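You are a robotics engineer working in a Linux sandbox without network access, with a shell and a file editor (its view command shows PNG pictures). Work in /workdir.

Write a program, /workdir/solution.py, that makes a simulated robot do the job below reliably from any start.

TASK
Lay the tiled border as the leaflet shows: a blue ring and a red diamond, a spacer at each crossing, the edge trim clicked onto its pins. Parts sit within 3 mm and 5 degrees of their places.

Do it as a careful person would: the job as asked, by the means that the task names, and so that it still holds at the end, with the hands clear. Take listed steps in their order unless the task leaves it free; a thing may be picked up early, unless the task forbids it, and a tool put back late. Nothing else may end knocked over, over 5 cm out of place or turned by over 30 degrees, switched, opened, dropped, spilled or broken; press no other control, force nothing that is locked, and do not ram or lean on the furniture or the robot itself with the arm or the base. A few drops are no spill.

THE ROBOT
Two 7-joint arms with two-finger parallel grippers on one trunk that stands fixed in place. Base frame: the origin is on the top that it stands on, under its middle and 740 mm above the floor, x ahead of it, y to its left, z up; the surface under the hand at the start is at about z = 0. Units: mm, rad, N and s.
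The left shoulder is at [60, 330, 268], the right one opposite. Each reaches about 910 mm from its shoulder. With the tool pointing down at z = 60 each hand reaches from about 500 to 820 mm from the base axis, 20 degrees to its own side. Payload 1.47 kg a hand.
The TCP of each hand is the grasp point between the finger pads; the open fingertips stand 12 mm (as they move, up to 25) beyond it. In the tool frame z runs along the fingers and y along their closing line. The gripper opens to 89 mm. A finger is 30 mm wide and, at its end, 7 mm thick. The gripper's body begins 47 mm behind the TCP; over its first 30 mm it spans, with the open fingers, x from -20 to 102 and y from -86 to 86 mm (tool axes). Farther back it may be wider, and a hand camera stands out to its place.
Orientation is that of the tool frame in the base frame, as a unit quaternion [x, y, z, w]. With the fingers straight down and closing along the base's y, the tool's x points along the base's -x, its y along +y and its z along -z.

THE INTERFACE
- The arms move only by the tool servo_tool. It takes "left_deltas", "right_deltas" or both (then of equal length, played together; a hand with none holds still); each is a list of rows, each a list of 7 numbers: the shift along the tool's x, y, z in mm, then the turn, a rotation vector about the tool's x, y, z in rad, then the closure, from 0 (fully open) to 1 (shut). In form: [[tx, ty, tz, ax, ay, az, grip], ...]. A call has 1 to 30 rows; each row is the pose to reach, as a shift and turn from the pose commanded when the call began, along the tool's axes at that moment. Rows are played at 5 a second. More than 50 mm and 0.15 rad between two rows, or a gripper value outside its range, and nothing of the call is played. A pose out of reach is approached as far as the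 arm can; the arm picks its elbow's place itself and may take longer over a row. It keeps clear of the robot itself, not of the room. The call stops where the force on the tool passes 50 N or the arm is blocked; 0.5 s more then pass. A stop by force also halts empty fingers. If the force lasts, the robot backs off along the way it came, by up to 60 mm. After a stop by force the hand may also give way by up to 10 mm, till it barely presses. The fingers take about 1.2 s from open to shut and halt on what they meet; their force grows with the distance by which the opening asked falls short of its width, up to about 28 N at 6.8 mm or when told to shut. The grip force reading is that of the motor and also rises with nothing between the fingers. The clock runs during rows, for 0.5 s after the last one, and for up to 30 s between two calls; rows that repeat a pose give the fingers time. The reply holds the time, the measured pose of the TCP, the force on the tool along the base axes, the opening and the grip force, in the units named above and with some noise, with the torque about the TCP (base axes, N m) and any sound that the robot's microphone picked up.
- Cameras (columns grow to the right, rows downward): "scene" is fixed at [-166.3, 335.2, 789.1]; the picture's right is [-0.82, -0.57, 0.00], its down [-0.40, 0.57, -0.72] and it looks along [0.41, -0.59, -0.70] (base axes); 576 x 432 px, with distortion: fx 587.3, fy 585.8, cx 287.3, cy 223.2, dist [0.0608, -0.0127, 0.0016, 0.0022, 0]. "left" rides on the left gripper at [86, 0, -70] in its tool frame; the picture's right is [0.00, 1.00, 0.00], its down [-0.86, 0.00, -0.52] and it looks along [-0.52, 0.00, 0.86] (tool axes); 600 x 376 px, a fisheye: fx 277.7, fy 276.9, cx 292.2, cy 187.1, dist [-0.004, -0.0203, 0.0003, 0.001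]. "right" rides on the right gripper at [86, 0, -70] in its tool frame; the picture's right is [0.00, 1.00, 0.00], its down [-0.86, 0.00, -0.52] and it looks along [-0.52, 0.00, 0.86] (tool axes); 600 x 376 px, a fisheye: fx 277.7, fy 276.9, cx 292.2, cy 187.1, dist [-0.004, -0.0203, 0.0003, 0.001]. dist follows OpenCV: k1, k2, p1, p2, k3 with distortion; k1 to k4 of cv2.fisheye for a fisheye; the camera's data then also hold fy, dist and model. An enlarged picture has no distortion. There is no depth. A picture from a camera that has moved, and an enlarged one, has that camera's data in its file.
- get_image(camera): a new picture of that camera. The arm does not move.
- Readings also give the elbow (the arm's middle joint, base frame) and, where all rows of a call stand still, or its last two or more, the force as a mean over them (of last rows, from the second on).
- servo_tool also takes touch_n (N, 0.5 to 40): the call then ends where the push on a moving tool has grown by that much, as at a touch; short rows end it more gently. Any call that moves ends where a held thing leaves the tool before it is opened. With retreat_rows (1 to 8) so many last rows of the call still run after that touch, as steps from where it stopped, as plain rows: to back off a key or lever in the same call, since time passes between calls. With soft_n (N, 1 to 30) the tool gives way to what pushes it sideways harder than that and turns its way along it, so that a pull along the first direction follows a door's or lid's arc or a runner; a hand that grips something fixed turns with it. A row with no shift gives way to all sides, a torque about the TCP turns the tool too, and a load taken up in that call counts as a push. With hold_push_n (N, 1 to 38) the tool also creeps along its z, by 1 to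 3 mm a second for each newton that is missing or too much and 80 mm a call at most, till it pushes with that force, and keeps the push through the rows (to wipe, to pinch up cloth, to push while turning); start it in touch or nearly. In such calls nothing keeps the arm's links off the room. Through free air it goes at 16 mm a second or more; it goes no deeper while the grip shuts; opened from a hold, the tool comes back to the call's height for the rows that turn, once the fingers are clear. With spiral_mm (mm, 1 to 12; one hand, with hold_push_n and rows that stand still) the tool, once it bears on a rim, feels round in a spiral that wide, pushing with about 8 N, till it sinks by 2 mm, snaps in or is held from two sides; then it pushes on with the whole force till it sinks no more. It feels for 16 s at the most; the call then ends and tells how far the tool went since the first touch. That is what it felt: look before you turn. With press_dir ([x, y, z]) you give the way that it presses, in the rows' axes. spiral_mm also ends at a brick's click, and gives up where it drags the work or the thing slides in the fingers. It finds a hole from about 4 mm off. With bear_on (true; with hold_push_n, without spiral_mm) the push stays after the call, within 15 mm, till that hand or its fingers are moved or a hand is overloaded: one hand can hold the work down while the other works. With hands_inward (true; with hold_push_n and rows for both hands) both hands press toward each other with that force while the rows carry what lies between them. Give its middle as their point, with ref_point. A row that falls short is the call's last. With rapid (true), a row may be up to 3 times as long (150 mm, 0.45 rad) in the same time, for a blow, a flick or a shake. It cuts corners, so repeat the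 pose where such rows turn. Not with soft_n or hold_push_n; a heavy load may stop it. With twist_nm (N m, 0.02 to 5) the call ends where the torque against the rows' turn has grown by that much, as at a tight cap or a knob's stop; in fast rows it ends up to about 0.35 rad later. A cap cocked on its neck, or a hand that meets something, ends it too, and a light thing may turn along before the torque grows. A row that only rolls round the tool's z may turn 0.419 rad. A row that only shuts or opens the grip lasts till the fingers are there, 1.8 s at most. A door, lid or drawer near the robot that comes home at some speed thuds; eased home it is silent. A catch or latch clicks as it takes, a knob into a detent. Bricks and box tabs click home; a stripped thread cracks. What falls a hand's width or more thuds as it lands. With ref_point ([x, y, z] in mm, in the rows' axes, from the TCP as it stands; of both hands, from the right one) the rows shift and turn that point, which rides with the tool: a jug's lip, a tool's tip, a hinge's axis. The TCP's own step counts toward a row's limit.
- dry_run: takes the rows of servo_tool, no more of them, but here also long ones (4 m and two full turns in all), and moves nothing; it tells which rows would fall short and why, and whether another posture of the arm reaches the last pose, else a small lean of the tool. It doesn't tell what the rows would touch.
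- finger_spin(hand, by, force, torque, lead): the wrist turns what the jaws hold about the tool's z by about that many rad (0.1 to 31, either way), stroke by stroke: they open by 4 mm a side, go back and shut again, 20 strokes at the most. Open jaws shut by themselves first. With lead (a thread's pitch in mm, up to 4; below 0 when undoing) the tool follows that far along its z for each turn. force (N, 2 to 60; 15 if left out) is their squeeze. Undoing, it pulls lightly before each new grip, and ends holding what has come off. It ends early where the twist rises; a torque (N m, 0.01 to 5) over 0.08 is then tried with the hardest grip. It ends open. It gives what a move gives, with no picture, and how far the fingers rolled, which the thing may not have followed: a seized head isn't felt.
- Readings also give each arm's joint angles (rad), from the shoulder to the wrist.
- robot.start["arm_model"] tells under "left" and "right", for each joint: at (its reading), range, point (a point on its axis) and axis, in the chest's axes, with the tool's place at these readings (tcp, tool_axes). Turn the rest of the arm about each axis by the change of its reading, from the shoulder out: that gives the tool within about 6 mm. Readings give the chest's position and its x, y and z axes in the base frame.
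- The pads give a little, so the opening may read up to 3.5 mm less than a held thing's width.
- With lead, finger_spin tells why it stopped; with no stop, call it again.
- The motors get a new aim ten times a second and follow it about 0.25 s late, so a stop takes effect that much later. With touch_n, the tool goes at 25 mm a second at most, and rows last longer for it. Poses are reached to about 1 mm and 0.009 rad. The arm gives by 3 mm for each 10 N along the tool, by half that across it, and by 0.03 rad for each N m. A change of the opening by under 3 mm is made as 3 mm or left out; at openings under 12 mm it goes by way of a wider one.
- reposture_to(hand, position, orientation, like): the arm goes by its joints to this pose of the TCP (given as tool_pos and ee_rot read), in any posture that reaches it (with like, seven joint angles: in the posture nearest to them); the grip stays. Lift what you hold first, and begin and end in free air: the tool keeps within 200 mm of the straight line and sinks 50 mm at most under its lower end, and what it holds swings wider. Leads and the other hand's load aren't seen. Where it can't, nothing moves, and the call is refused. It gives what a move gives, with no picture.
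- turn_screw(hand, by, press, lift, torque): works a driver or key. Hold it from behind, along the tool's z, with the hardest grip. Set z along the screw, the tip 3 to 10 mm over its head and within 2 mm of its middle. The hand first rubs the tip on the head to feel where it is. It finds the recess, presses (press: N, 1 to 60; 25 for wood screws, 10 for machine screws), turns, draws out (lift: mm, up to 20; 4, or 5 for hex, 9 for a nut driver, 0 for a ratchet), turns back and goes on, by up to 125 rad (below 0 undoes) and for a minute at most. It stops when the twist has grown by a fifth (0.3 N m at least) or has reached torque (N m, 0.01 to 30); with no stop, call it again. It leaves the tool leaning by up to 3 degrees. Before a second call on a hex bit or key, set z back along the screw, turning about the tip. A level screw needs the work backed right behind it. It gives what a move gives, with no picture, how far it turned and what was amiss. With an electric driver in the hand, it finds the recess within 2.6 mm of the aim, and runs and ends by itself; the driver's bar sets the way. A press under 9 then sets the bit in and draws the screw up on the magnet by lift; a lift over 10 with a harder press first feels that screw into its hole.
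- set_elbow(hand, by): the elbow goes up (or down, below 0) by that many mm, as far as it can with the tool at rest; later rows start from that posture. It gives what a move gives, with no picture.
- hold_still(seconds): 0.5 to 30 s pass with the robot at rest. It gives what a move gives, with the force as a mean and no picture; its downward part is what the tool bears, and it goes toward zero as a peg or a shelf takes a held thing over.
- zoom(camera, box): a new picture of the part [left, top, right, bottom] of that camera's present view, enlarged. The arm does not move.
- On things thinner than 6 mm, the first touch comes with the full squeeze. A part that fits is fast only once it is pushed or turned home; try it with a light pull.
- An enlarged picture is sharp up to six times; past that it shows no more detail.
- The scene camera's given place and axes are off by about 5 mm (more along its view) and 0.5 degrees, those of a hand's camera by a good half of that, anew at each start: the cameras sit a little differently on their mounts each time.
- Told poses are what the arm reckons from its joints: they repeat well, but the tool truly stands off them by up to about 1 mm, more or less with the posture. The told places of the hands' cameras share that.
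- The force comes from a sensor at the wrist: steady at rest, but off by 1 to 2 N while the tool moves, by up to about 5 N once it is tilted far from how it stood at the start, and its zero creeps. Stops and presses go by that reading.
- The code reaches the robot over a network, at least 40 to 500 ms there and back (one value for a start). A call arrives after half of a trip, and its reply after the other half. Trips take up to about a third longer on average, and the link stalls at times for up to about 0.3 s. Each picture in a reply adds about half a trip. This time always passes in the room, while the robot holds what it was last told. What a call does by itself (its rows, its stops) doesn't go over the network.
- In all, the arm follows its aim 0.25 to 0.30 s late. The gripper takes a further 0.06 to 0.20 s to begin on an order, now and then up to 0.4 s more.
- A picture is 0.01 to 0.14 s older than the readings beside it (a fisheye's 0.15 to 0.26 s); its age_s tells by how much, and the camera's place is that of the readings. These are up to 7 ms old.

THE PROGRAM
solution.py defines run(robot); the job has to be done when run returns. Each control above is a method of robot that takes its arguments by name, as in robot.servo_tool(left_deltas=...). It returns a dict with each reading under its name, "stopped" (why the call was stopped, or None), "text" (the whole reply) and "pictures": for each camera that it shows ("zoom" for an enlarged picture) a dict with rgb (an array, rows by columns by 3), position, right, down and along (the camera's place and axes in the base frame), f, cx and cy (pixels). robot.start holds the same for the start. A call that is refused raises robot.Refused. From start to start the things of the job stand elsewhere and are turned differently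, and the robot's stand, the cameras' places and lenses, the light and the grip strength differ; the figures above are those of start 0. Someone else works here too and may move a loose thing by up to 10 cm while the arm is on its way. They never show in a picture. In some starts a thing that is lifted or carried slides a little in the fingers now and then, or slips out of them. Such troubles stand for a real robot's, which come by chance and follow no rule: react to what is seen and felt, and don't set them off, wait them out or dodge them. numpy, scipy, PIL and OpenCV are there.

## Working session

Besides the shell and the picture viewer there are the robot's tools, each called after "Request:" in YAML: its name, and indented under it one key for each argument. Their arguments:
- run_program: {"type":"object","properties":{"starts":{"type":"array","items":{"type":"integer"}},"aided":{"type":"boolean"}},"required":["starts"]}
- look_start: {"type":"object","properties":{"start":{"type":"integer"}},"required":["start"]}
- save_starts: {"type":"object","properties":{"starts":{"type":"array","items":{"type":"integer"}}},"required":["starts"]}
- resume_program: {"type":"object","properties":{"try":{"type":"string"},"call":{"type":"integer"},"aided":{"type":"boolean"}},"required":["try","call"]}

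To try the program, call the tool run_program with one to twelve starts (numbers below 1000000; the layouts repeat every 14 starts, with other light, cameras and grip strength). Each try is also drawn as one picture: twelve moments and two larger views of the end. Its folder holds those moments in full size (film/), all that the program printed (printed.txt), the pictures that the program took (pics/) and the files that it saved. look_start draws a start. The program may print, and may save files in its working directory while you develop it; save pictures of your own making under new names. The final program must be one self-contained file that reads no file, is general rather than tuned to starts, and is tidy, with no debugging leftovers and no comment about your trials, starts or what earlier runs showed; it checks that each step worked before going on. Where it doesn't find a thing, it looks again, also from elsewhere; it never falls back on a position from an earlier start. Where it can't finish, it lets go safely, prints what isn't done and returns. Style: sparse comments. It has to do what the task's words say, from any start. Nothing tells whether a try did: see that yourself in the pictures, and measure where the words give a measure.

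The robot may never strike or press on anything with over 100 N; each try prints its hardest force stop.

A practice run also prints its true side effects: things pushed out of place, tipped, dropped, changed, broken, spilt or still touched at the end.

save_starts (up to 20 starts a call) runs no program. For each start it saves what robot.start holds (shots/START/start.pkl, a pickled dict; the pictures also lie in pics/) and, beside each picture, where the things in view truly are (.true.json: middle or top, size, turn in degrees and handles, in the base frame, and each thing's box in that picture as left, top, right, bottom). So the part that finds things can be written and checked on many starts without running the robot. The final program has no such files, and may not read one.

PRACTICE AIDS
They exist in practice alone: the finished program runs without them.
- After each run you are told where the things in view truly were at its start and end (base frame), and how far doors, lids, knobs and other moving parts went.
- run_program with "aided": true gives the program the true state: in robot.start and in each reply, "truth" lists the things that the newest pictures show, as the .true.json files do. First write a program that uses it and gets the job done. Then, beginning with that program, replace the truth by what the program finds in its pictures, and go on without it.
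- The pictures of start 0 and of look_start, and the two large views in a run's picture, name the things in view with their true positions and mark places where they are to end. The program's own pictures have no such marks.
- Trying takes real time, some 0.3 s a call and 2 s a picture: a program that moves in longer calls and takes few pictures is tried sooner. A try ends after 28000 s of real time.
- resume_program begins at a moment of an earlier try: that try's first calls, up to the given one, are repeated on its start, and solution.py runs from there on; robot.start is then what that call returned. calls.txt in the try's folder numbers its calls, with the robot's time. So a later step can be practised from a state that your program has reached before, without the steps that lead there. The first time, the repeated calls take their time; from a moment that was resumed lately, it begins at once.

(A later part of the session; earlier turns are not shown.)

```bash
cd /workdir && sed -n 215,445p src/c.py
```

```text
            grip = place(0, 0, -14, turn) @ pitched(pitch) @ place(z=fingertip(50))
            yield 8 * (not turn) + 5 * abs(pitch), grip, turn > 0
        return
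    if part.kind == 'spacer':
        turns, shifts = [(k * PI / 8, (2, 1, 0, 1)[k % 4]) for k in range(16)], [(7, 0)]
    elif part.kind == 'trim':
        turns, shifts = [(PI / 2, 0), (-PI / 2, 0)], [(s, (s / 35) ** 2) for s in (0, 25, -25, 50, -50, 68, -68)]
    else:
        turns, shifts = [(k * PI / 2, 0) for k in range(4)], [(0, 0), (10, 1.5), (-10, 1.5)]
    for (turn, a), (shift, b), pitch in itertools.product(turns, shifts, (0, 0.2, -0.2, 0.35, -0.35, 0.47, -0.47)):
        depth = min(part.height, 16) - 3 - 15 * np.sin(abs(pitch)) if pitch else DEPTHS[part.kind]
        shift *= part.kind != 'spacer' or not pitch
        grip = place(0, 0, -depth, turn) @ place(shift) @ pitched(pitch) @ place(z=fingertip(part.width))
        fits = pitch < -0.3 if part.kind in TILES and part.up == 'back' else pitch == 0
        yield a + b + 5 * abs(pitch) + 8 * (part.up != 'top' and not fits), grip, fits


def resting(part, grip, fits):
    """The pose, about the origin, in which a part is let go: tipped toward upright where it lies
    wrongly and the grip fits for that."""
    pick, pose = part.pose @ grip, place(z=part.height, yaw=heading(part.pose))
    if part.toppled:
        pose = place(yaw=heading(pick)) @ pitched(min(1.15, fits * lean(part.pose) - np.arcsin(pick[2, 0]))) @ inv(grip)
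    elif part.up == 'top' or not fits:
        return pose
    elif part.up == 'back':
        pose = pose @ grip @ pitched(PI / 2) @ inv(grip)
    else:
        pose = pose @ pitched(-1.0)
    shape = SPACER if part.toppled else [corners(part.lo, part.hi)]
    points = np.vstack([apply(grip, hand_points(part.width)), *shape])
    x, y, _ = apply(pose, (0, 0, -part.height / 2))
    return place(-x, -y, 0.8 - apply(pose, points)[:, 2].min()) @ pose


def settled(part, pose):
    """The pose that a part takes when it is let go in this one, and which face is up then."""
    x, y, _ = apply(pose, (0, 0, -part.height / 2))
    if lean(pose) < 0.7 or part.up == 'side':
        up = part.up if lean(pose) < 0.7 else 'top'
        return place(x, y, Part(part.kind, pose, up).height, heading(pose)), up
    if part.up == 'back':
        return place(x, y, Part(part.kind, pose, 'side').height, np.arctan2(*-pose[1::-1, 2])), 'side'
    return place(x, y, 9, np.arctan2(*pose[1::-1, 2])) @ pitched(1.85) @ place(z=15.8), 'top'


class Plan:
    """An arm takes a part with a grip and brings it to a goal: a slot, or a free spot (slot None)."""

    def __init__(self, arm, part, grip, goal=None, slot=None):
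        self.arm, self.part, self.grip, self.goal, self.slot = arm, part, grip, goal, slot
        self.width, self.wide = part.width, part.width + (8 if part.kind in TILES else 12)
        self.key = (arm.side, part.kind, *np.round(flat(part.pose @ grip) / (15, 15, 0.3)), round(lean(grip), 1))

    @property
    def pick(self):
        return self.part.pose @ self.grip

    @property
    def up(self):
        """The way out from the pick: as steep as the plane of the jaws allows."""
        closing = self.pick[:3, 1]
        up = (0, 0, 1) - closing * closing[2]
        return up / np.linalg.norm(up)

    def above(self, by):
        return place(*self.up * by) @ self.pick

    @property
    def hover(self):
        """The hand's pose with the part just above all that lies on the board."""
        return raised(self.goal, FACE + 4 - self.part.lowest(self.goal)) @ self.grip


class Room:
    def __init__(self, board):
        self.board, self.loose, self.laid = board, [], {}
        self.fixed = [(board, np.array(lo, float), np.array(hi, float)) for lo, hi in BOARD_BOXES]
        self.once_bare = np.zeros(GRID.shape[:2], bool)
        self.survey(self.once_bare, self.once_bare)

    def survey(self, table, covered):
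        """Notes where the table is, and where something stands on it that isn't part of the job."""
        self.table, self.covered, self.bare = table, covered, table & ~covered
        self.once_bare = self.once_bare | self.bare
        heights = standing(covered, self.board[0, 3])
        self.distance = CELL * np.stack([cv2.distanceTransform((heights <= z).astype(np.uint8), cv2.DIST_L2, 5)
                                         for z in STOREYS]).clip(0, 1000)

    def newly_covered(self):
        spots = [place(*middle) for middle, _ in blobs(without_specks(self.covered & self.once_bare, 6, 500))]
        gap = functools.partial(apart, self.board)
        return sorted((spot for spot in spots if gap(spot) < 450), key=gap)

    @property
    def parts(self):
        return [*self.loose, *self.laid.values()]

    def boxes(self, without=None):
        return self.fixed + [part.box() for part in self.parts if part is not without]

    def near_board(self, part):
        return (abs(apply(inv(self.board), part.pose[:3, 3])[:2]) < np.add((85, 130), part.hi[1])).all()

    @staticmethod
    def cells(points):
        index = np.round((points[:, :2] - GRID[0, 0]) / CELL).astype(int)
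        return tuple(np.clip(index, 0, np.array(GRID.shape[:2]) - 1).T)

    def clearance(self, points, without):
        storey = np.maximum(np.searchsorted(STOREYS, points[:, 2] - 5, 'right') - 1, 0)
        least = self.distance[(storey, *self.cells(points))].min() - 4 if points[:, 2].min() > -0.1 else -1
        low = points[points[:, 2] < 75]
        return min(least, distance(low, self.boxes(without))) if len(low) else least

    def room_for(self, arm, poses, opening, without=None):
        points = []
        for pose in poses:
            inward = np.r_[arm.base - pose[:2, 3], 0]
            wrist = apply(pose, (0, 0, 245)) + 76 * inward / np.linalg.norm(inward)
            points += [apply(pose, hand_points(round(opening))), wrist + ring(60, -45, 10)]
        return self.clearance(np.vstack(points), without)

    def room_at(self, points, without):
        posts = [(BASES['left'], 62), (BASES['right'], 62), ((0, 0), 48)]
        return min(self.clearance(points, without),
                   *(np.linalg.norm(points[:, :2] - at, axis=1).min() - radius for at, radius in posts))

    def room_under(self, part, poses):
        points = np.vstack([lattice(part.lo, (*part.hi[:2], part.lo[2]), 9), corners(part.lo, part.hi)])
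        return self.room_at(np.vstack([apply(pose, points) for pose in poses]), part)

    def routes(self, arm, start, end, opening, plan=None):
        """Clear ways between two poses: up, over, perhaps by a detour, and down."""
        part, found = plan and plan.part, []
        floor = min(max(start[2, 3], end[2, 3] + (3 if plan else 0)), 160)
        detours = [(0, 0), (-90, 0), (0, -90), (50, 0), (0, 50), (50, 50), (-170, 0), (0, -170), (-90, -90)]
        for (out, back), rise in itertools.product(detours, (0, -160, 18, 45, 90)):
            a, b = (at_height(pose, max(pose[2, 3], floor + rise)) for pose in (start, end))
            way = [a] + [place(out) @ a] * bool(out) + [place(back) @ b] * bool(back) + [b]
            path = [a] + arm.sweep(way, 20, 0.2)
            if any(len(way) == len(other) and np.allclose(way, other) for other in found):
                continue
            if min(map(arm.ease, path)) < min(0, arm.ease(start), arm.ease(end)) - 1:
                continue
            if self.room_for(arm, path, opening, part) < min(4, self.room_for(arm, [a, b], opening, part) - 1):
                continue
            if plan is None or self.room_under(part, [pose @ inv(plan.grip) for pose in path]) > 4:
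                found.append(way)
                yield [pose for pose in way if not np.allclose(pose, start) and not np.allclose(pose, end)] + [end]

    def holds(self, arm, part, fit_only):
        """(cost, grip, whether it fits) for the ways in which an arm can get at a part."""
        found = []
        for cost, grip, fits in grips(part):
            pick = part.pose @ grip
            if fit_only and not fits or (ease := arm.ease(pick)) < 0:
                continue
            room = self.room_for(arm, [pick], Plan(arm, part, grip).wide, part)
            if room > 0.5:
                found.append((cost + max(0, 6 - room) + max(0, 25 - ease) / 8, grip, fits))
        return sorted(found, key=lambda f: f[0])

    def in_the_way(self, arms, wanted):
        """The loose parts, the nearest first, without which a wanted one could be got at."""
        gaps = {part: min(part.gap(other) for other in wanted) for part in self.loose if part not in wanted}
        near, loose = sorted((part for part in gaps if gaps[part] < 60), key=gaps.get), self.loose
        self.loose = [part for part in loose if part not in near]
        helps = any(self.holds(arm, part, False) for arm in arms for part in wanted)
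        self.loose = loose
        return near if helps else []

    def direct_plans(self, arm, parts, wishes):
        """wishes: (slot, kind, pose, cost)."""
        found = []
        for part in parts:
            wanted = [wish for wish in wishes if wish[1] == part.kind]
            for cost, grip, _ in self.holds(arm, part, True) if wanted else ():
                for slot, _, goal, extra in wanted:
                    ease = min(arm.ease(goal @ grip), arm.ease(raised(goal @ grip, 20)))
                    if ease > 0 and self.room_for(arm, [goal @ grip], part.width + 6, part) > 0.5:
                        found.append((cost + extra + max(0, 25 - ease) / 8, Plan(arm, part, grip, goal, slot)))
        return found

    def propped_plans(self, arm, trim, grip):
        """Plans that roll the trim onto its next face. One end rests on a tile, to give the lower finger room."""
        found = []
        for slot, turn, flip in itertools.product(CORNERS, (0, 0.4, -0.4, 0.75, -0.75), (0, PI)):
            x, y = ROWS[slot[0]], COLUMNS[slot[1]]
            over = 25 / np.cos(turn)
            slope = motion(np.array([0, over, 0, -np.arcsin(FACE / (226 - over)), 0, 0]))
            edge = self.board @ place(x, y, FACE, turn + PI * (y < 0)) @ slope @ place(0, 113 - over)
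            goal = edge @ place(yaw=flip) @ pitched(-1.08) @ place(trim.hi[0], 0, trim.height)
            ease = arm.ease(goal @ grip)
            if slot in self.laid and ease > 10 and self.room_for(arm, [goal @ grip], 24, trim) > 6:
                if self.room_at(apply(edge, lattice((-14, -55, 1), (14, 113, 1), 9)), trim) > 3:
                    found.append((abs(turn) - min(ease, 80) / 50, Plan(arm, trim, grip, goal)))
        return [plan for _, plan in sorted(found, key=lambda f: f[0])]

    def side_plans(self, arm, part, grip, fits, suits):
        """Plans that bring a part to a free spot of the table that suits, the nearest first."""
        if fits and part.kind == 'trim' and part.up != 'top':
            yield from self.propped_plans(arm, part, grip)
            if part.grounded:
                return
            fits = False
        here, rest = flat(part.pose) * (1, 1, 0), resting(part, grip, fits)
        found = [here] if part.grounded and lean(rest) < 0.3 else []
        spots = [np.array([x, y, turn]) for x, y in lattice((150, -560), (450, 60), 30)
                 for turn in (0, 0.4, -0.4, 0.9, -0.9, 1.57, -1.57, 2.3, -2.3, PI)]
        upright = Part(part.kind, rest)
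        under = lattice(upright.lo - (12, 12, 0), (*upright.hi[:2] + 12, upright.lo[2]), 9)
        for spot in sorted(spots, key=lambda s: np.hypot(*(s - here)[:2]) + 40 * abs(s[2])):
            goal = place(*spot[:2], 0, spot[2]) @ rest
            pose = place(*spot[:2], upright.height, heading(goal))
            if any(np.linalg.norm((spot - other) * (1, 1, 60)) < 50 for other in found):
                continue
            if part.kind == 'trim' and abs(wrap(heading(goal), PI)) > 1.2 or arm.ease(goal @ grip) < 10:
                continue
            points = apply(pose, under)
            if not self.bare[self.cells(points)].all() or self.room_at(points, part) < 4:
                continue
            if self.room_for(arm, [goal @ grip], part.width + 8, part) < 6:
                continue
            was = part.pose, part.up
            part.lay(*settled(part, goal))
            good = suits(part)
            part.lay(*was)
            if good:
                found.append(spot)
                yield Plan(arm, part, grip, goal)
```

```bash
cd /workdir && cat tmp/lg.sh; cat src/v.py; cat tmp/state.py; cat tmp/plan1.py; grep -n -E "TROUBLE|phantom|PHANTOM" runs/046_start102/log.txt | head -20
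```

```text
#!/bin/bash
# lg.sh RUN from to [pattern]
awk -v a=${2:-0} -v b=${3:-99999} '$1>=a && $1<=b' /workdir/runs/$1*/log.txt | grep -E "${4:-TROUBLE|lost|drag|INJECT|plan |spot|grip|down|HEARD|press|touch|trim|unseat}" | grep -v "stopped on its way" | sed -E 's/(\.[0-9])[0-9]/\1/g; s/ +/ /g' | cut -c1-150


# ---- fault injection (development only): one slot is believed to be filled
_explore, _align = Job.explore, Job.align
_LATE = [False]
def _phantom_explore(self):
    _explore(self)
    k = int(round(sum(p.pose[0, 3] + p.pose[1, 3] for p in self.room.loose) * 1000))
    slot, _LATE[0] = CASES[k % len(CASES)]
    self.room.laid[slot] = Part(colour(slot), self.slot_pose(slot))
    print('PHANTOM', slot, 'late' if _LATE[0] else 'early')
def _late_align(self, view, centre, subject=None):
    was = self.disturbed
    _align(self, view, centre, subject)
    if _LATE[0]: self.disturbed = was
Job.explore, Job.align = _phantom_explore, _late_align
CASES = [((0, 0), True), ((0, 1), True), ((0, 3), True), ((1, 0), True), ((1, 3), True), ((0, 2), False), ((0, 0), False)]
# usage: state.py RUN K [RUN K ...]: dumps the job's states after K calls, for resume experiments (build.sh exp)
import sys
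args=sys.argv[1:]; sys.argv=sys.argv[:1]
exec(open('/workdir/tmp/replay.py').read())
import zlib,base64
os.makedirs('/workdir/tmp/states',exist_ok=True)
STATES={}
for name,K in zip(args[::2],args[1::2]):
    f=f'/workdir/tmp/states/{name}_{K}.pkl'
    if not os.path.exists(f):
        job=replay(name,int(K),10**9)
        room=job.room
        heights=np.zeros(GRID.shape[:2],np.float32)
        for z,d in zip(STOREYS,room.distance): heights[d==0]=z+1
        P=lambda p:p and (p.kind,p.pose,getattr(p,'up','top'))
        c=job.carrying
        st=dict(board=room.board,heights=heights,bare=room.bare,loose=[P(p) for p in room.loose],laid={k:P(p) for k,p in room.laid.items()},
          arms={a.side:dict(cam=dict(a.camera.__dict__),closure=a.closure,shift=a.shift,parked=a.parked,aim=a.aim) for a in job.arms},
          carrying=c and (c.arm.side,P(c.part),c.grip,c.goal,c.slot),lost=P(job.lost),
          flags={k:getattr(job,k) for k in ('crooked','disturbed','clicked','searches')})
        st['start']={k:v for k,v in RB.start.items() if k!='pictures'}
        st['start']['pictures']={s:{k:v for k,v in p.items() if k!='rgb'} for s,p in RB.start['pictures'].items()}
        for n,kw,r in RB.rec[:RB.k]:
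            if isinstance(r,dict) and 'left_tool_pos' in r: st['start'].update({k:v for k,v in r.items() if k!='pictures'})
        pickle.dump(st,open(f,'wb'))
    st=pickle.load(open(f,'rb')); STATES[f]=st
    print(name,K,'t',st['start']['time_s'],'laid',len(st['laid']),'loose',[p[0] for p in st['loose']],'carrying',st['carrying'] and st['carrying'][1][0],'lost',st['lost'] and st['lost'][0])
open('/workdir/src/state.py','w').write('_STATE = %r\n'%base64.b64encode(zlib.compress(pickle.dumps(list(STATES.values())))))
exec(open('/workdir/tmp/dev.py').read())
def note(*a): print(*a)
def keep(*a): pass
def load(name):
    st=pickle.load(open(f'/workdir/tmp/states/{name}.pkl','rb'))
    class Rb:
        start=st['start']
        class Refused(Exception): pass
        def servo_tool(s,**k): return s.start
        def dry_run(s,**k): return {'text':'every row is in reach'}
    job=Job(Rb())
    job.room = Room(st['board']); job.room.survey(st['bare'] | (st['heights'] > 0), st['heights'] > 0)
    job.room.loose = [Part(*p) for p in st['loose']]
    job.room.laid = {k: Part(*p) for k, p in st['laid'].items()}
    job.use=lambda a:None
    return job
178:357 TROUBLE a red part has left its place 
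185:369 TROUBLE a part is out of reach 
189:389 TROUBLE a place is out of reach 
190:389 TROUBLE a part is out of reach 
193:408 TROUBLE a place is out of reach 
194:408 TROUBLE a part is out of reach 
198:428 TROUBLE a place is out of reach 
199:428 TROUBLE a part is out of reach 
203:448 TROUBLE a place is out of reach 
204:448 TROUBLE a part is out of reach 
208:468 TROUBLE a place is out of reach 
209:468 TROUBLE a part is out of reach 
213:488 TROUBLE a place is out of reach 
214:488 TROUBLE a part is out of reach 
```

```bash
cd /workdir && sed -n 160,200p runs/046_start102/log.txt | cut -c1-220; python3 tmp/state.py 046_start102 369; ls runs/046_start102 | head -20
```

```text
321    study [ 0.48 -0.41 -0.22] 0.93/42 0.00/0 0.98/60 0.55/22 1.00/53 0.00/0 1.00/78 1.00/15 0.00/0
321   held [-58.38 -2.09 50.29 y0.26 l3.4] 0.88 slid [0.45 -0.51 -1.38 y-0.04 l3.5]
327   down, left 1.4 [295.70 -209.40 55.40 y-89.92 l3.0] [-0.1 -0.1 -0.3]
328   wiggle, left 1.4 [296.20 -209.50 55.40 y-90.00 l3.1] [-1.3 -0.9  3.2]
329   wiggle, left 1.3 [296.30 -209.40 55.30 y-89.92 l3.3] [-1.4 -0.5  8.3]
331    study [ 0.34 -0.13  0.22] 0.62/40 0.00/0 0.97/64 1.00/20 1.00/54 0.00/0 1.00/79 1.00/15 0.00/0
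331   held [-61.50 2.37 50.37 y-0.31 l1.0] 0.88 slid [-1.80 0.03 1.78 y-0.19 l1.2]
338   down, left 0.6 [295.50 -212.00 54.10 y-90.00 l3.3] [-0.3  0.1 -0.6]
343    study [-0.35 -0.04  0.3 ] 0.61/100 0.00/73 0.90/61 0.96/92 0.78/80 0.53/15 1.00/97 1.00/82 0.94/65
343   trim [-0.66 0.06 1.58 y0.05 l0.1] 0.97
345   touch 1.8
346   press 18 [296.50 -278.30 53.50 y-90.16 l0.3] [-1.7  0.4 19.2] 
347   HEARD heard: snap
347   press 28 [295.90 -278.10 52.40 y-90.16 l0.3] [-3.2  0.2 25.8] heard: snap
348   eased [294.30 -279.00 52.50 y-90.16 l0.2] [1.5 0.1 2.4]
357    study [-0.04 -0.19  0.48] 0.94/209 0.09/113 0.81/120 0.79/107 0.78/106 1.00/89 0.97/97 0.93/82 0.88/85
357    study [-0.1  -0.75  0.8 ] 0.78/207 0.00/125 1.00/109 0.91/107 1.00/104 0.88/104 1.00/87 0.93/81 0.79/86
357   inspect (0, 0) [2.24 0.01 0.00 y0.07 l0.0] 0.09
357 TROUBLE a red part has left its place 
363   lost red top 72 None 0.6
363   lost red back 43 None 0.6
363   lost red side 45 None 0.6
369   lost red top 72 None 0.6
369   lost red back 43 None 0.6
369   lost red side 45 [534.32 -342.63 60.36 y69.66 l18.0] 0.64
369 TROUBLE a part is out of reach 
381   elbow right [-163.  -439.1] [-44.0, -262.9, 538.9]
389 stock r(534,-343) r(443,-457)
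389   newly covered
389 TROUBLE a place is out of reach 
389 TROUBLE a part is out of reach 
408 stock r(534,-343) r(443,-458)
408   newly covered
408 TROUBLE a place is out of reach 
408 TROUBLE a part is out of reach 
420   elbow right [ -75.  -291.1] [-58.9, -277.1, 536.2]
428 stock r(534,-343) r(443,-458)
428   newly covered
428 TROUBLE a place is out of reach 
428 TROUBLE a part is out of reach 
440   elbow left [ 12.9 528. ] [-58.0, 437.1, 518.9]
046_start102 369 t 127.8 laid 1 loose ['blue', 'red', 'red', 'blue', 'blue', 'red', 'spacer', 'spacer', 'spacer', 'trim'] carrying red lost None
calls.txt
film
film.png
log.txt
pics
printed.txt
rec.pkl
solution.py
```

```bash
cd /workdir && cat src/b.py
```

```text
# ---------------------------------------------------------------- finding things

CELL = 2.0
GRID = np.stack(np.meshgrid(np.arange(0, 720, CELL), np.arange(-800, 340, CELL), indexing='ij'), -1)
FAR = 430.0


def level(z):
    return np.dstack([GRID, np.full(GRID.shape[:2], float(z))])


def chart(view, z, far=FAR):
    """A view's colours on the plane at height z, and where on it the view sees."""
    points = level(z)
    seen = np.linalg.norm(GRID - view.eye[:2], axis=-1) < far
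    seen[seen] = view.sees(points[seen])
    return view.colours(points), seen


def footprint(box, margin):
    pose, lo, hi = box
    outline = cv2.convexHull(apply(pose, corners(lo - margin, hi + margin))[:, :2].astype(np.float32))[:, 0]
    mask = np.zeros(GRID.shape[:2], np.uint8)
    cv2.fillConvexPoly(mask, np.round((outline - GRID[0, 0])[:, ::-1] / CELL).astype(np.int32), 1)
    return mask > 0


def blobs(mask):
    """(middle, area) of each patch."""
    _, _, stats, middles = cv2.connectedComponentsWithStats(mask.astype(np.uint8))
    return list(zip(GRID[0, 0] + middles[1:, ::-1] * CELL, stats[1:, 4] * CELL ** 2))


def match(evidence, pattern, size, yaws, least, gap):
    """Places (score, x, y, yaw), best first, where evidence (-1 to 1) agrees with pattern(x, y).
    Complex evidence tells of edges, with twice their direction as its angle."""
    rows, cols = np.nonzero(evidence.real > 0)
    if not len(rows):
        return []
    n = int(size / CELL)
    window = np.s_[max(rows.min() - n, 0):rows.max() + n, max(cols.min() - n, 0):cols.max() + n]
    u, v = np.mgrid[-n:n + 1, -n:n + 1] * CELL
    scores = []
    for yaw in yaws:
        kernel = pattern(u * np.cos(yaw) + v * np.sin(yaw), v * np.cos(yaw) - u * np.sin(yaw))
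        kernel = sum(side * s / side.sum() / 2 for s in (1, -1) for side in [np.maximum(kernel * s, 0)])
        field = np.real(evidence[window] * np.exp(-2j * yaw * np.iscomplexobj(evidence))).astype(np.float32)
        scores.append(cv2.filter2D(field, -1, kernel.astype(np.float32), borderType=cv2.BORDER_CONSTANT))
    best, turn, found = np.max(scores, 0), np.argmax(scores, 0), []
    while best.max() > least and len(found) < 12:
        at = np.unravel_index(best.argmax(), best.shape)
        found.append((best[at], *GRID[window][at], yaws[turn[at]]))
        best[np.linalg.norm(GRID[window] - GRID[window][at], axis=-1) < gap] = -1
    return found


def bareness(views, z, far=FAR):
    """How surely some view sees the table through each point at height z, and which any sees."""
    bare, known = np.zeros(GRID.shape[:2], np.float32), np.zeros(GRID.shape[:2], bool)
    for view in views:
        colours, seen = chart(view, z, far)
        bare = np.maximum(bare, cv2.blur(colours['table'] * seen, (2, 2)))
        known |= seen
    return bare, known


def learn_tint(camera, views):
    points = level(0)[50:225:4, 120:475:4].reshape(-1, 3)
    tints = np.vstack([view.sample(view.tints, view.project(points))[view.sees(points)] for view in views])
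    tint = np.median(tints[tints.sum(1) > np.median(tints.sum(1))], 0)
    for _ in range(5):
        tint = np.median(tints[np.argsort(np.linalg.norm(tints - tint, axis=1))[:len(tints) // 3]], 0)
    camera.table = tint


def find_board(views):
    def pattern(x, y):
        out = np.maximum(abs(x + 5) - 80, abs(y) - 130)
        return ((out < 0) & (out > -40)) * 1.0 - ((out > 0) & (out < 12))

    bare, known = bareness(views, BED)
    for _, x, y, yaw in match((1 - 2 * bare) * known, pattern, 175, np.radians(np.arange(-24, 25, 2)), 0.55, 100):
        return place(x, y, 0, yaw)
    return None


def calibrate(camera, views, board):
    """Fits the camera's seat and the board's pose to views of the board from several sides."""
    def poses(x):
        seat = motion(x[6:12])
        return [view.pose @ inv(view.told @ seat) @ board @ motion(x[:6] + x[12 + 6 * k:18 + 6 * k])
                for k, view in enumerate(views)]

    things = [(view, board_edges(apply(inv(board), view.eye)), ()) for view in views]
    spread = [5, 5, 0, 0, 0, 0.03] + [3] * 3 + [0.006] * 3 + ([0.4] * 3 + [0.001] * 3) * len(views)
    rims = [(view, rows[rows[:, 2] == BED], boxes) for view, rows, boxes in things]
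    x, _ = refine(rims, poses, spread, (9, 6, 4, 3, 2))
    x, found = refine(things, poses, spread, (2, 1.5, 1, 1), x)
    if min(share for share, _ in found) < 0.45:
        return None
    camera.mount, camera.margin = x[6:12], 1.2
    return board @ motion(x[:6])


def paint(colour):
    def pattern(x, y):
        u, v = 25 - x, 25 - y
        band = abs(np.hypot(u, v) - 31.5) < 12.5 if colour == 'blue' else abs(u + v - 36) < 14
        return (np.maximum(abs(x), abs(y)) < 25) * (2.0 * band - 1)
    return pattern


def find_tiles(views, allowed):
    """Tiles on the table; of several sightings the nearest counts."""
    sightings = []
    for view in views:
        colours, seen = chart(view, 16, 380)
        for colour in TILES:
            evidence = (2 * colours[colour] - 1) * (seen & allowed)
            for _, x, y, yaw in match(evidence, paint(colour), 36, np.arange(36) * PI / 18, 0.6, 35):
                tile = Part(colour, place(x, y, 16, yaw))
                tile.pose, share = fit([view], tile, tile.pose, (3, 3, 0, 0, 0, 0.1), (4, 3, 2))
                if share > 0.7:
                    sightings.append((apart(tile.pose, view.pose), tile))
    tiles = []
    for _, tile in sorted(sightings, key=lambda s: s[0]):
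        if all(apart(tile.pose, other.pose) > 35 for other in tiles):
            tiles.append(tile)
    return tiles


def find_spacers(views, allowed, z=10):
    votes, voters = np.zeros(GRID.shape[:2]), np.full(GRID.shape[:2], 0.2)
    for view in views:
        colours, seen = chart(view, z)
        votes, voters = votes + colours['spacer'] * seen, voters + seen
    return [Part('spacer', place(*middle, z + 15.5))
            for middle, area in blobs((votes / voters > 0.6) & allowed) if 100 < area < 1500]


def table_guesses(views, part, allowed):
    """Poses at which the part's upper face has bare table all round it."""
    def pattern(x, y):
        out = np.maximum(abs(x) - part.hi[0], abs(y) - part.hi[1])
        return (out < -1) * 1.0 - ((out > 1) & (out < 12))

    bare, known = bareness(views, part.height)
    evidence, yaws = (1 - 2 * bare) * (known & allowed), np.radians(np.arange(-90, 90, 2))
    return [place(x, y, part.height, yaw) for _, x, y, yaw in match(evidence, pattern, part.hi[1] + 13, yaws, 0.55, 60)]


def find_trim(views, allowed):
    for pose in table_guesses(views, Part('trim', np.eye(4)), allowed):
        trim = Part('trim', pose)
        near = sorted(views, key=lambda view: apart(view.pose, trim.pose))[:4]
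        trim.pose, _ = fit(near, trim, trim.pose, (2, 4, 0, 0, 0, 0.02), (4, 3, 2), on_table=True)
        return [trim]
    return []


def tile_guesses(views, colour, allowed):
    guesses = []
    for view, z in itertools.product(views, (16, 28, 42)):
        colours, seen = chart(view, z)
        evidence = (2 * colours[colour] - 1) * (seen & allowed)
        guesses += [(score, place(x, y, z, yaw))
                    for score, x, y, yaw in match(evidence, paint(colour), 36, np.arange(36) * PI / 18, 0.4, 25)]
    return [pose for _, pose in sorted(guesses, key=lambda g: -g[0])]


def spacer_guesses(views, allowed):
    """Standing, lying and leaning poses at each green blob."""
    spots = [raised(spacer.pose, -15.5) for z in (0, BED, FACE) for spacer in find_spacers(views, allowed, z + 10)]
    stances = [(0, 0, k * PI / 8) for k in range(4)] + [(k * PI / 6, 1.85, PI / 4) for k in range(12)]
    stances += [(k * PI / 4, tilt, roll) for tilt in (0.7, 1.3, 2.6) for roll in (0, PI / 4) for k in range(8)]
    return [spot @ place(yaw=yaw) @ pitched(tilt) @ place(z=14.5, yaw=roll)
            for yaw, tilt, roll in stances for spot in spots]


def trim_guesses(views, allowed):
    """Poses from pairs of dark spots that lie as far apart as the trim's holes."""
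    guesses = []
    for view, z in itertools.product(views, range(16, 64, 3)):
        points = level(z)[allowed]
        points = points[view.sees(points)][:30000]
        if not len(points):
            continue
        light = view.sample(view.layers[LIGHT], view.project(points[:, None] + np.vstack([(0, 0, 0), ring(5, 0, 8)])))
        dark, holes = np.log((light[:, 1:].min(1) + 10) / (light[:, 0] + 10)), []
        while dark.max() > 0.2 and len(holes) < 8:
            holes.append((dark.max(), points[dark.argmax()]))
            dark[np.linalg.norm(points - holes[-1][1], axis=1) < 8] = 0
        guesses += [(min(s, t), place(*(a + b) / 2, np.arctan2(a[0] - b[0], b[1] - a[1])))
                    for (s, a), (t, b) in itertools.combinations(holes, 2) if abs(np.linalg.norm(a - b) - 170) < 2.5]
    return [pose for _, pose in sorted(guesses, key=lambda g: -g[0])]


def outline_guesses(views, part, allowed):
    """Poses at which a view shows edges all round the part's upper face."""
    def pattern(x, y):
        u, v = abs(x) - part.hi[0], abs(y) - part.hi[1]
        return np.maximum(1 - abs(u) / 2.5, 0) * (v < -1) - np.maximum(1 - abs(v) / slack, 0) * (u < -1)

    guesses, trim = [], part.kind == 'trim'
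    slack, yaws = (4, np.arange(-90, 90, 1.5)) if trim else (2.5, np.arange(0, 90 + 90 * (part.up == 'side'), 5))
    for view, z in itertools.product(views, part.height + np.array([0, 6, BED, FACE - 4])):
        light = np.log(view.sample(cv2.blur(view.layers[LIGHT], (2, 2)), view.project(level(z))) + 10)
        slope = cv2.Sobel(light, -1, 0, 1) + 1j * cv2.Sobel(light, -1, 1, 0)
        seen = allowed.copy()
        seen[allowed] = view.sees(level(z)[allowed])
        evidence = seen * slope ** 2 / (abs(slope) ** 2 + 0.1)
        guesses += [(score, place(x, y, z, yaw))
                    for score, x, y, yaw in match(evidence, pattern, part.hi[1] + 12, np.radians(yaws), 0.3, 8)[:5]]
    return [pose for _, pose in sorted(guesses, key=lambda g: -g[0])]


def guesses_for(views, lost, others):
    """Ways in which a lost part may lie, the likelier first: (which face is up, poses)."""
    kind = lost.kind
    allowed = np.linalg.norm(GRID - lost.pose[:2, 3], axis=-1) < (260 if kind == 'trim' else 200)
    if kind == 'spacer':
        for other in others:
            allowed &= ~footprint(other.box(), 2) | (other.kind != kind)
        yield 'top', spacer_guesses(views, allowed)
    elif kind == 'trim':
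        outlines = outline_guesses(views, Part(kind, lost.pose), allowed)
        yield 'top', trim_guesses(views, allowed)[:16] + [trim.pose for trim in find_trim(views, allowed)] + outlines
    else:
        yield 'top', tile_guesses(views, kind, allowed)
    if lost.up == 'side' or lost.up == 'back' and kind in TILES:
        yield lost.up, [lost.pose]
    for up in {'spacer': (), 'trim': ('side',)}.get(kind, ('back', 'side')):
        part = Part(kind, lost.pose, up)
        yield up, table_guesses(views, part, allowed) + outline_guesses(views, part, allowed)


def find_lost(views, lost, others, boxes):
    """The part as it now lies near its last pose, in whatever way; None where it isn't seen."""
    kin = [other for other in others if other.kind == lost.kind or other.kind in TILES and lost.kind in TILES]

    def new(pose):
        return all(np.linalg.norm(pose[:3, 3] - other.pose[:3, 3]) > 13 for other in kin)

    def plausible(part):
        if np.mean([view.sees(apply(part.pose, lattice(part.lo, part.hi, 12))).mean() for view in views]) < 0.6:
            return False
        if part.up == 'top':
            return True
        face = apply(part.pose, lattice(part.lo * (0.8, 0.8, 0), part.hi * 0.8, 5))
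        colours = max(views, key=lambda view: view.sees(face).sum()).colours(face[None])
        return ((colours['blue'] + colours['red'] + colours['table']).mean() < 0.25
                and distance(apply(part.pose, lattice(part.lo + 5, part.hi - 5, 8)), boxes) > 0)

    best, most = None, 0.6
    spread = (4, 4, 4, 0.1, 0.03, 0.05) if lost.kind == 'trim' else (4, 4, 4, 0.2, 0.2, 0.2)
    for up, guesses in guesses_for(views, lost, others):
        for guess in list(filter(new, guesses))[:200 if lost.kind == 'spacer' else 40]:
            part = Part(lost.kind, guess, up)
            part.pose, share = fit(views, part, guess, spread, (7, 5, 3, 2, 1, 0.8), on_table=part.lowest(guess) < 1)
            if up != 'top' or lost.kind == 'trim':
                share -= 0.08 + 0.015 * min(6, *abs(part.lowest(part.pose) - np.array([0, BED, FACE])))
                share -= 0.1 * (lost.kind in TILES and lean(part.pose) > 0.1)
            if share > most and new(part.pose) and plausible(part):
                best, most = part, share
            if most > 0.88:
                break
        note('  lost', lost.kind, up, len(guesses), best and show(best.pose), round(most, 2))  #DEV
        if most > 0.75:
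            break
    for view in views: keep(view, [(best.edges(view, True), best.pose, ())] if best else [])  #DEV
    return best


def square(n):
    return np.ones((n, n), np.uint8)


def without_specks(mask, cells, area):
    mask = cv2.morphologyEx(mask.astype(np.uint8), cv2.MORPH_OPEN, square(cells))
    _, labels, stats, _ = cv2.connectedComponentsWithStats(mask, connectivity=4)
    return (mask > 0) & (stats[labels, 4] * CELL ** 2 > area)


def table_map(views):
    """Where the table is bare, and where it is at all."""
    bare = cv2.morphologyEx((bareness(views, 0, 650)[0] > 0.5).astype(np.uint8), cv2.MORPH_CLOSE, square(2))
    bare = without_specks(bare, 3, 4000)
    table = np.zeros(bare.shape, np.uint8)
    cv2.fillConvexPoly(table, cv2.convexHull(np.argwhere(bare)[:, ::-1].astype(np.int32)), 1)
    table = np.maximum.accumulate(cv2.erode(table, square(5)), 0) > 0
    return bare, table


def standing(covered, behind):
    """Heights of what isn't part of the job: wide things behind x are taken as leaflet tents."""
    wide = cv2.morphologyEx((covered & (GRID[..., 0] > behind)).astype(np.uint8), cv2.MORPH_OPEN, square(33))
    wide = cv2.dilate(wide, square(5)) & covered
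    depth = np.cumsum(wide, 0) * CELL
    return np.where(wide > 0, np.clip(10 + 2.9 * depth, 10, 280), 60.0 * covered)
```

```bash
cd /workdir && cat tmp/pics.py; python3 tmp/pics.py 046_start102 357 363 369 2>&1 | tail -3; ls runs/046_start102/pics | sed -n 1,200p | tr '\n' ' '
```

```text
# pics.py RUN k k ... [RUN k ...] : raw pictures of the given calls -> tmp/g1.png
import sys
args=sys.argv[1:]; sys.argv=sys.argv[:1]
exec(open('/workdir/tmp/replay.py').read())
ims=[]
for a in args:
    if 'start' in a: rec=Replay(a).rec; continue
    k=int(a)
    while not (isinstance(rec[k-1][2],dict) and rec[k-1][2]['pictures']): k-=1
    im=np.clip(cv2.imdecode(list(rec[k-1][2]['pictures'].values())[0]['rgb'],1)[:,:,::-1]*1.2,0,255).astype(np.uint8).copy(); cv2.putText(im,str(k),(5,20),0,.7,(255,255,255),2); ims.append(im)
montage(ims,3 if len(ims)!=4 else 2)
000_left.json 000_left.png 000_right.json 000_right.png 000_scene.json 000_scene.png 004_left.json 004_left.png 006_left.json 006_left.png 009_left.json 009_left.png 011_left.json 011_left.png 014_zoom.json 014_zoom.png 016_zoom.json 016_zoom.png 019_zoom.json 019_zoom.png 024_right.json 024_right.png 026_right.json 026_right.png 029_right.json 029_right.png 032_right.json 032_right.png 034_zoom.json 034_zoom.png 037_zoom.json 037_zoom.png 039_zoom.json 039_zoom.png 045_zoom.json 045_zoom.png 054_zoom.json 054_zoom.png 058_zoom.json 058_zoom.png 066_zoom.json 066_zoom.png 076_zoom.json 076_zoom.png 086_zoom.json 086_zoom.png 090_zoom.json 090_zoom.png 098_zoom.json 098_zoom.png 104_zoom.json 104_zoom.png 112_zoom.json 112_zoom.png 116_zoom.json 116_zoom.png 121_zoom.json 121_zoom.png 127_zoom.json 127_zoom.png 134_zoom.json 134_zoom.png 143_zoom.json 143_zoom.png 147_zoom.json 147_zoom.png 154_zoom.json 154_zoom.png 160_zoom.json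 160_zoom.png 168_zoom.json 168_zoom.png 172_zoom.json 172_zoom.png 176_zoom.json 176_zoom.png 183_zoom.json 183_zoom.png 190_zoom.json 190_zoom.png 194_zoom.json 194_zoom.png 197_zoom.json 197_zoom.png 203_zoom.json 203_zoom.png 209_zoom.json 209_zoom.png 225_zoom.json 225_zoom.png 233_zoom.json 233_zoom.png 236_zoom.json 236_zoom.png 244_zoom.json 244_zoom.png 249_zoom.json 249_zoom.png 255_zoom.json 255_zoom.png 260_zoom.json 260_zoom.png 268_zoom.json 268_zoom.png 276_zoom.json 276_zoom.png 286_zoom.json 286_zoom.png 293_zoom.json 293_zoom.png 300_zoom.json 300_zoom.png 305_zoom.json 305_zoom.png 312_zoom.json 312_zoom.png 323_zoom.json 323_zoom.png 328_zoom.json 328_zoom.png 333_zoom.json 333_zoom.png 341_zoom.json 341_zoom.png 350_zoom.json 350_zoom.png 357_right.json 357_right.png 364_zoom.json 364_zoom.png 375_zoom.json 375_zoom.png 388_zoom.json 388_zoom.png 398_zoom.json 398_zoom.png 402_zoom.json 402_zoom.png 405_zoom.json 405_zoom.png 409_zoom.json 409_zoom.png 412_zoom.json 412_zoom.png 415_zoom.json 415_zoom.png 418_right.json 418_right.png 421_right.json 421_right.png 423_right.json 423_right.png 425_right.json 425_right.png 430_left.json 430_left.png 432_left.json 432_left.png 434_left.json 434_left.png 436_left.json 436_left.png 440_left.json 440_left.png 442_left.json 442_left.png 444_left.json 444_left.png 446_left.json 446_left.png 450_right.json 450_right.png 452_right.json 452_right.png 454_right.json 454_right.png 457_right.json 457_right.png 460_right.json 460_right.png 462_right.json 462_right.png 464_right.json 464_right.png 466_right.json 466_right.png 471_left.json 471_left.png 473_left.json 473_left.png 476_left.json 476_left.png 478_left.json 478_left.png 481_left.json 481_left.png 483_left.json 483_left.png 485_left.json 485_left.png 
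```

View /workdir/tmp/g1.png

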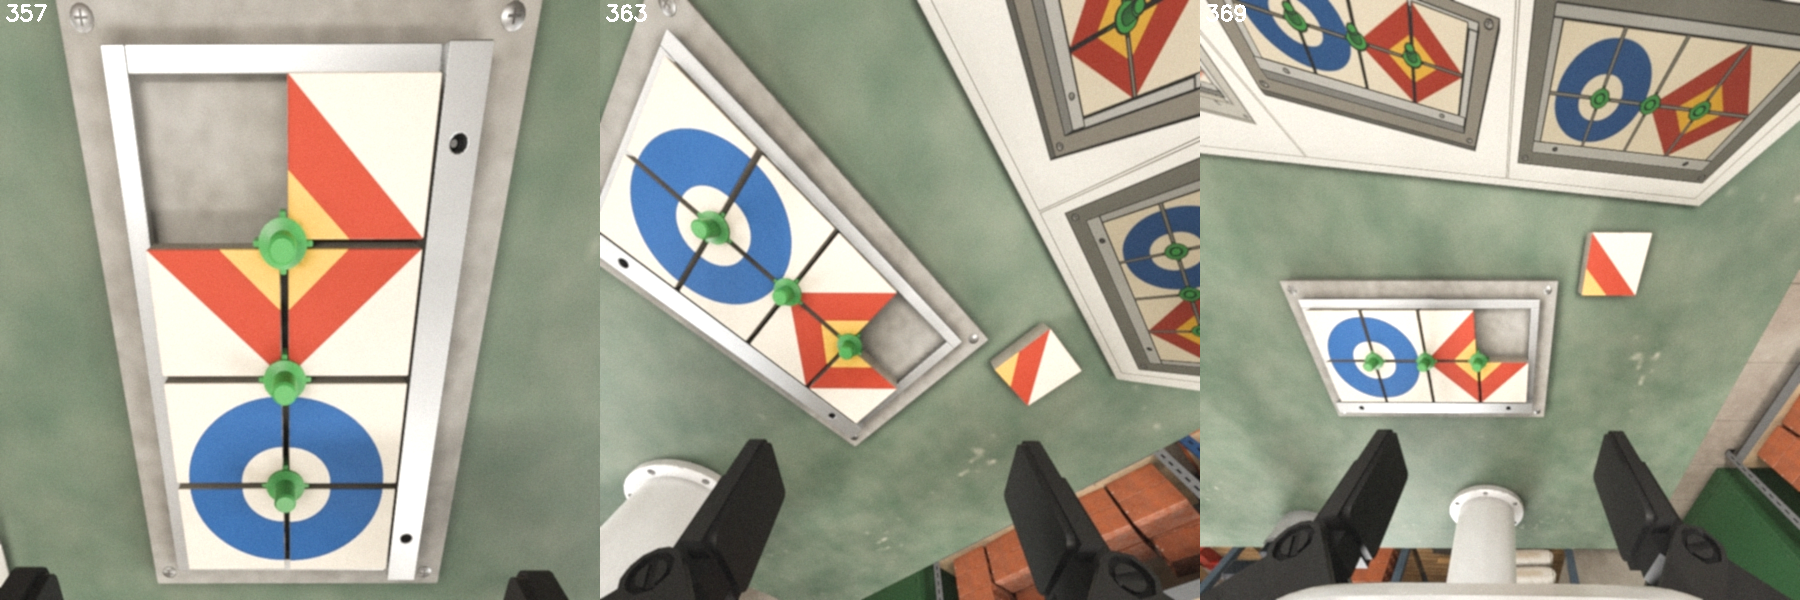

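```bash
cd /workdir && cat tmp/replay.py tmp/dev.py tmp/edit1.py; cat src/z.py; cat src/w.py; grep -n "find_lost" -r tmp/*.py src/*.py | head
```

```text
# usage: replay.py RUN [out picture numbers...]; replays recorded replies through the present src
exec(open('/workdir/tmp/dev.py').read())
import os
def note(*a): print(f'{RB.k:3d}',*a) if RB.k>=QUIET else None
def show(T): return f'[{T[0,3]:.2f} {T[1,3]:.2f} {T[2,3]:.2f} y{np.degrees(heading(T)):.2f} l{np.degrees(lean(T)):.1f}]'
def brief(r): return ' | '.join(l for l in r['text'].split('\n') if not l.startswith(('left_', 'right_', 'chest', 'time')) and 'joints allow' not in l)[:260]
KEPT={}; QUIET=0
def keep(view,items): KEPT.setdefault(RB.k,(view,[]))[1].extend(items)
class End(BaseException): pass
class Replay:
    class Refused(Exception): pass
    def __init__(s,run,stop=10**9):
        s.start,s.rec=pickle.load(open(glob.glob(f'/workdir/runs/{run}*/rec.pkl')[0],'rb')); s.k=0; s.stop=stop
    def __getattr__(s,name):
        def call(**kw):
            if s.k>=min(len(s.rec),s.stop) or s.rec[s.k][0]!=name: print('replay ends at',s.k,name); raise End()
            r=s.rec[s.k][2]; s.k+=1
            if isinstance(r,str): raise s.Refused(r)
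            r=dict(r); r['pictures']={k:dict(p,rgb=cv2.imdecode(p['rgb'],1)) for k,p in r['pictures'].items()}
            return r
        return call
def replay(run,stop=10**9,quiet=0,own=True):
    global RB,JOB,QUIET
    if own: exec(open(glob.glob(f'/workdir/runs/{run}*/solution.py')[0]).read().split('# ---- development harness')[0],globals())
    QUIET=quiet; RB=Replay(run,stop); JOB=Job(RB)
    inj={int(l.split()[0]) for l in open(glob.glob(f'/workdir/runs/{run}*/log.txt')[0]) if 'INJECT' in l}
    play=Arm.play
    def faulty(self,path,**o):
        if RB.k+1 in inj:
            play(self,path); self.aim=self.pose; b=getattr(self,'behind',None); self.ask(0); play(self,[self.aim]*3); self.behind=b; return False
        return play(self,path,**o)
    Arm.play=faulty
    try:
        import io,contextlib as cl
        with cl.redirect_stdout(io.StringIO() if quiet>10**8 else sys.stdout): JOB.work()
    except End: pass
    except Trouble as t: print('Trouble',t)
    return JOB
def pic(k,scale=1,marks=True):
    view,items=KEPT[k]; im=None
    for rows,T,boxes in items if marks else []: im=draw(view,[(rows,T)],scale,im,boxes)
    if im is None: im=draw(view,[],scale)
    cv2.putText(im,str(k),(5,20),0,.7,(255,255,255),2); return im
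def raw(run,ks,cols=3):
    rec=Replay(run).rec; ims=[]
    for k in ks:
        im=np.clip(cv2.imdecode(list(rec[k-1][2]['pictures'].values())[0]['rgb'],1)[:,:,::-1]*1.2,0,255).astype(np.uint8).copy(); cv2.putText(im,str(k),(5,20),0,.7,(255,255,255),2); ims.append(im)
    montage(ims,cols)
if __name__=='__main__' and len(sys.argv)>1:
    ks=[int(a) for a in sys.argv[2:]]
    replay(sys.argv[1],max(ks) if ks else 10**9,min(ks) if ks else 0)
    if ks: montage([pic(k) for k in ks if k in KEPT],3)
import sys,pickle,glob,json
for _n in 'abcd':
    try: exec(compile(open(f'/workdir/src/{_n}.py').read(),f'/workdir/src/{_n}.py','exec'))
    except FileNotFoundError: pass
np.set_printoptions(precision=2,suppress=True,linewidth=170)
sys.path.insert(0,'/workdir/tmp')
from truth import truth
def oldtool(q):
    return rigid(Rotation.from_rotvec([0,0,q[3]]).as_matrix()@Rotation.from_rotvec([q[4],q[5],0]).as_matrix()@np.diag([-1.,1,-1]),q[:3])
def oldview(p,mount=None):
    if isinstance(p,str): p=pickle.load(open(p,'rb'))
    if 'q' in p: tool=oldtool(p['q'])
    else:
        u,_,v=np.linalg.svd(np.c_[p['right'],p['down'],p['along']]); tool=rigid(u@v,p['position'])@inv(rigid(CAMERA_AXES,CAMERA_AT))
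    return View(p,tool@np.diag([-1.,1,-1,1]),p.get('opening',88.9),Camera() if mount is None else mount)
def draw(view,items,k=1.5,im=None,boxes=()):
    if im is None: im=cv2.resize(np.clip(view.rgb[:,:,::-1]*1.2,0,255).astype(np.uint8),None,fx=k,fy=k,interpolation=cv2.INTER_CUBIC)
    for rows,T in items:
        rows=rows(T) if callable(rows) else rows
        P=apply(T,rows[:,:3]); ok=view.sees(P,boxes)
        for u,o in zip(view.project(P),ok):
            if abs(u).max()<5000: cv2.circle(im,tuple((((u+.5)*k-.5)*16).astype(int).tolist()),20,(0,255,255) if o else (255,0,255),-1,cv2.LINE_AA,4)
    return im
def drawhand(view,im,k=1.5):
    for T,lo,hi in hand_boxes(view.shift@view.hand,view.opening,0):
        P=apply(T,np.vstack([np.linspace(a,b,30) for a,b in itertools.combinations(corners(lo,hi),2) if (a!=b).sum()==1]))
        for u in view.project(P):
            if abs(u).max()<5000: cv2.circle(im,tuple((((u+.5)*k-.5)).astype(int).tolist()),1,(255,255,0),-1)
    return im
def montage(ims,cols,out='/workdir/tmp/g1.png'):
    h=max(i.shape[0] for i in ims); w=max(i.shape[1] for i in ims)
    o=np.zeros((h*((len(ims)+cols-1)//cols),w*cols,3),np.uint8)
    for k,i in enumerate(ims): o[k//cols*h:k//cols*h+i.shape[0], k%cols*w:k%cols*w+i.shape[1]]=i
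    cv2.imwrite(out,o)
def show(T): return f'[{T[0,3]:.2f} {T[1,3]:.2f} {T[2,3]:.2f} yaw {np.degrees(heading(T)):.2f} lean {np.degrees(lean(T)):.2f}]'
def sub(path, *pairs):
    s=open(path).read()
    for a,b in pairs:
        assert s.count(a)==1,(path,a,s.count(a))
        s=s.replace(a,b)
    open(path,'w').write(s)


# ---- development harness
import pickle, time, traceback, os
np.set_printoptions(precision=2, suppress=True, linewidth=200)
_LOG, _REC, _KEEP = [None], [], []
def note(*a):
    t = _REC[-1][2].get('time_s', 0) if _REC and isinstance(_REC[-1][2], dict) else 0
    print(f'{len(_REC):3d}', *a, file=_LOG[0], flush=True)
def show(T): return f'[{T[0,3]:.2f} {T[1,3]:.2f} {T[2,3]:.2f} y{np.degrees(heading(T)):.2f} l{np.degrees(lean(T)):.1f}]'
def brief(r):
    return ' | '.join(l for l in r['text'].split('\n') if not l.startswith(('left_', 'right_', 'chest', 'time')) and 'joints allow' not in l)[:260]
def keep(view, items): pass
class _Recorder:
    def __init__(s, robot): s.robot, s.start, s.Refused = robot, robot.start, robot.Refused; s.t = {}
    def __getattr__(s, name):
        def call(**kw):
            t0 = time.time()
            try: r = getattr(s.robot, name)(**kw)
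            except s.Refused as e:
                _REC.append((name, kw, str(e))); note('REFUSED', name, e); raise
            a = s.t.setdefault(name, [0, 0]); a[0] += 1; a[1] += time.time() - t0
            q = dict(r); q['pictures'] = {k: dict(p, rgb=cv2.imencode('.png', p['rgb'])[1]) for k, p in r.get('pictures', {}).items()}
            _REC.append((name, kw, q))
            if 'heard' in r.get('text', ''): note('  HEARD', brief(r))
            return r
        return call
_run = run
def run(robot):
    _LOG[0] = open('log.txt', 'w'); r = _Recorder(robot); t0 = time.time()
    try: _run(r)
    except Exception: traceback.print_exc(); traceback.print_exc(file=_LOG[0])
    note('END sim', [x[2].get('time_s') for x in _REC if isinstance(x[2], dict) and 'time_s' in x[2]][-1:], 'real', round(time.time() - t0), 'cpu', round(time.process_time()), {k: (v[0], round(v[1])) for k, v in r.t.items()})
    pickle.dump((robot.start, _REC), open('rec.pkl', 'wb'))


# ---- fault injection (development only)
import random
_DROP = {'blue': 0.035, 'red': 0.035, 'spacer': 0.06, 'trim': 0.12}
_LEFT = {'blue': 3, 'red': 3, 'spacer': 5, 'trim': 4}
_JOB = [None]
_init, _play = Job.__init__, Arm.play
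def _job_init(self, robot):
    _init(self, robot); _JOB[0] = self
def _faulty(self, path, **options):
    job = _JOB[0]; plan = job and job.carrying
    if plan and plan.arm is self and not options and self.opening > plan.width - 4 and _LEFT[plan.part.kind]:
        kind = plan.part.kind
        for k, pose in enumerate(path):
            low = apply(pose @ inv(plan.grip), corners(plan.part.lo, plan.part.hi))[:, 2].min()
            if low > 27 and random.random() < _DROP[kind]:
                _LEFT[kind] -= 1
                path = (path + [path[-1]] * 3)[:k + 3]
                rows = self.rows(path)
                self.ask(plan.width + 8)
                for row in rows[self.side + '_deltas'][k:]: row[6] = self.closure
                self.read(self.robot.servo_tool(**rows)); self.aim = self.pose
                note('INJECT', kind, show(pose @ inv(plan.grip)))
                self.ask(0); _play(self, [self.aim] * 3)
                return False
    return _play(self, path, **options)
Job.__init__, Arm.play = _job_init, _faulty
_print = print
def print(*a, **k):
    if a[:1] != ('Setback:',): _print(*a, **k)
tmp/cases.py:1:# cases.py [-v] [-p] pattern... : find_lost of the present source on saved cases
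tmp/cases.py:25:        part=find_lost(views,lost,others,[(c['board'],np.array(lo,float),np.array(hi,float)) for lo,hi in BOARD_BOXES]+[p.box() for p in others]); old=c['found']
tmp/final_v6.py:677:def find_lost(views, lost, others, boxes):
tmp/final_v6.py:1331:        part = find_lost(views, last, room.parts, room.boxes())
tmp/mkcases.py:1:# collects every find_lost call of the given runs -> tmp/cases/RUN_K.pkl
tmp/mkcases.py:9:    _fl=find_lost
tmp/mkcases.py:10:    def find_lost(views,lost,others,*a):
src/b.py:239:def find_lost(views, lost, others, boxes):
src/d.py:162:        part = find_lost(views, last, room.parts, room.boxes())
```

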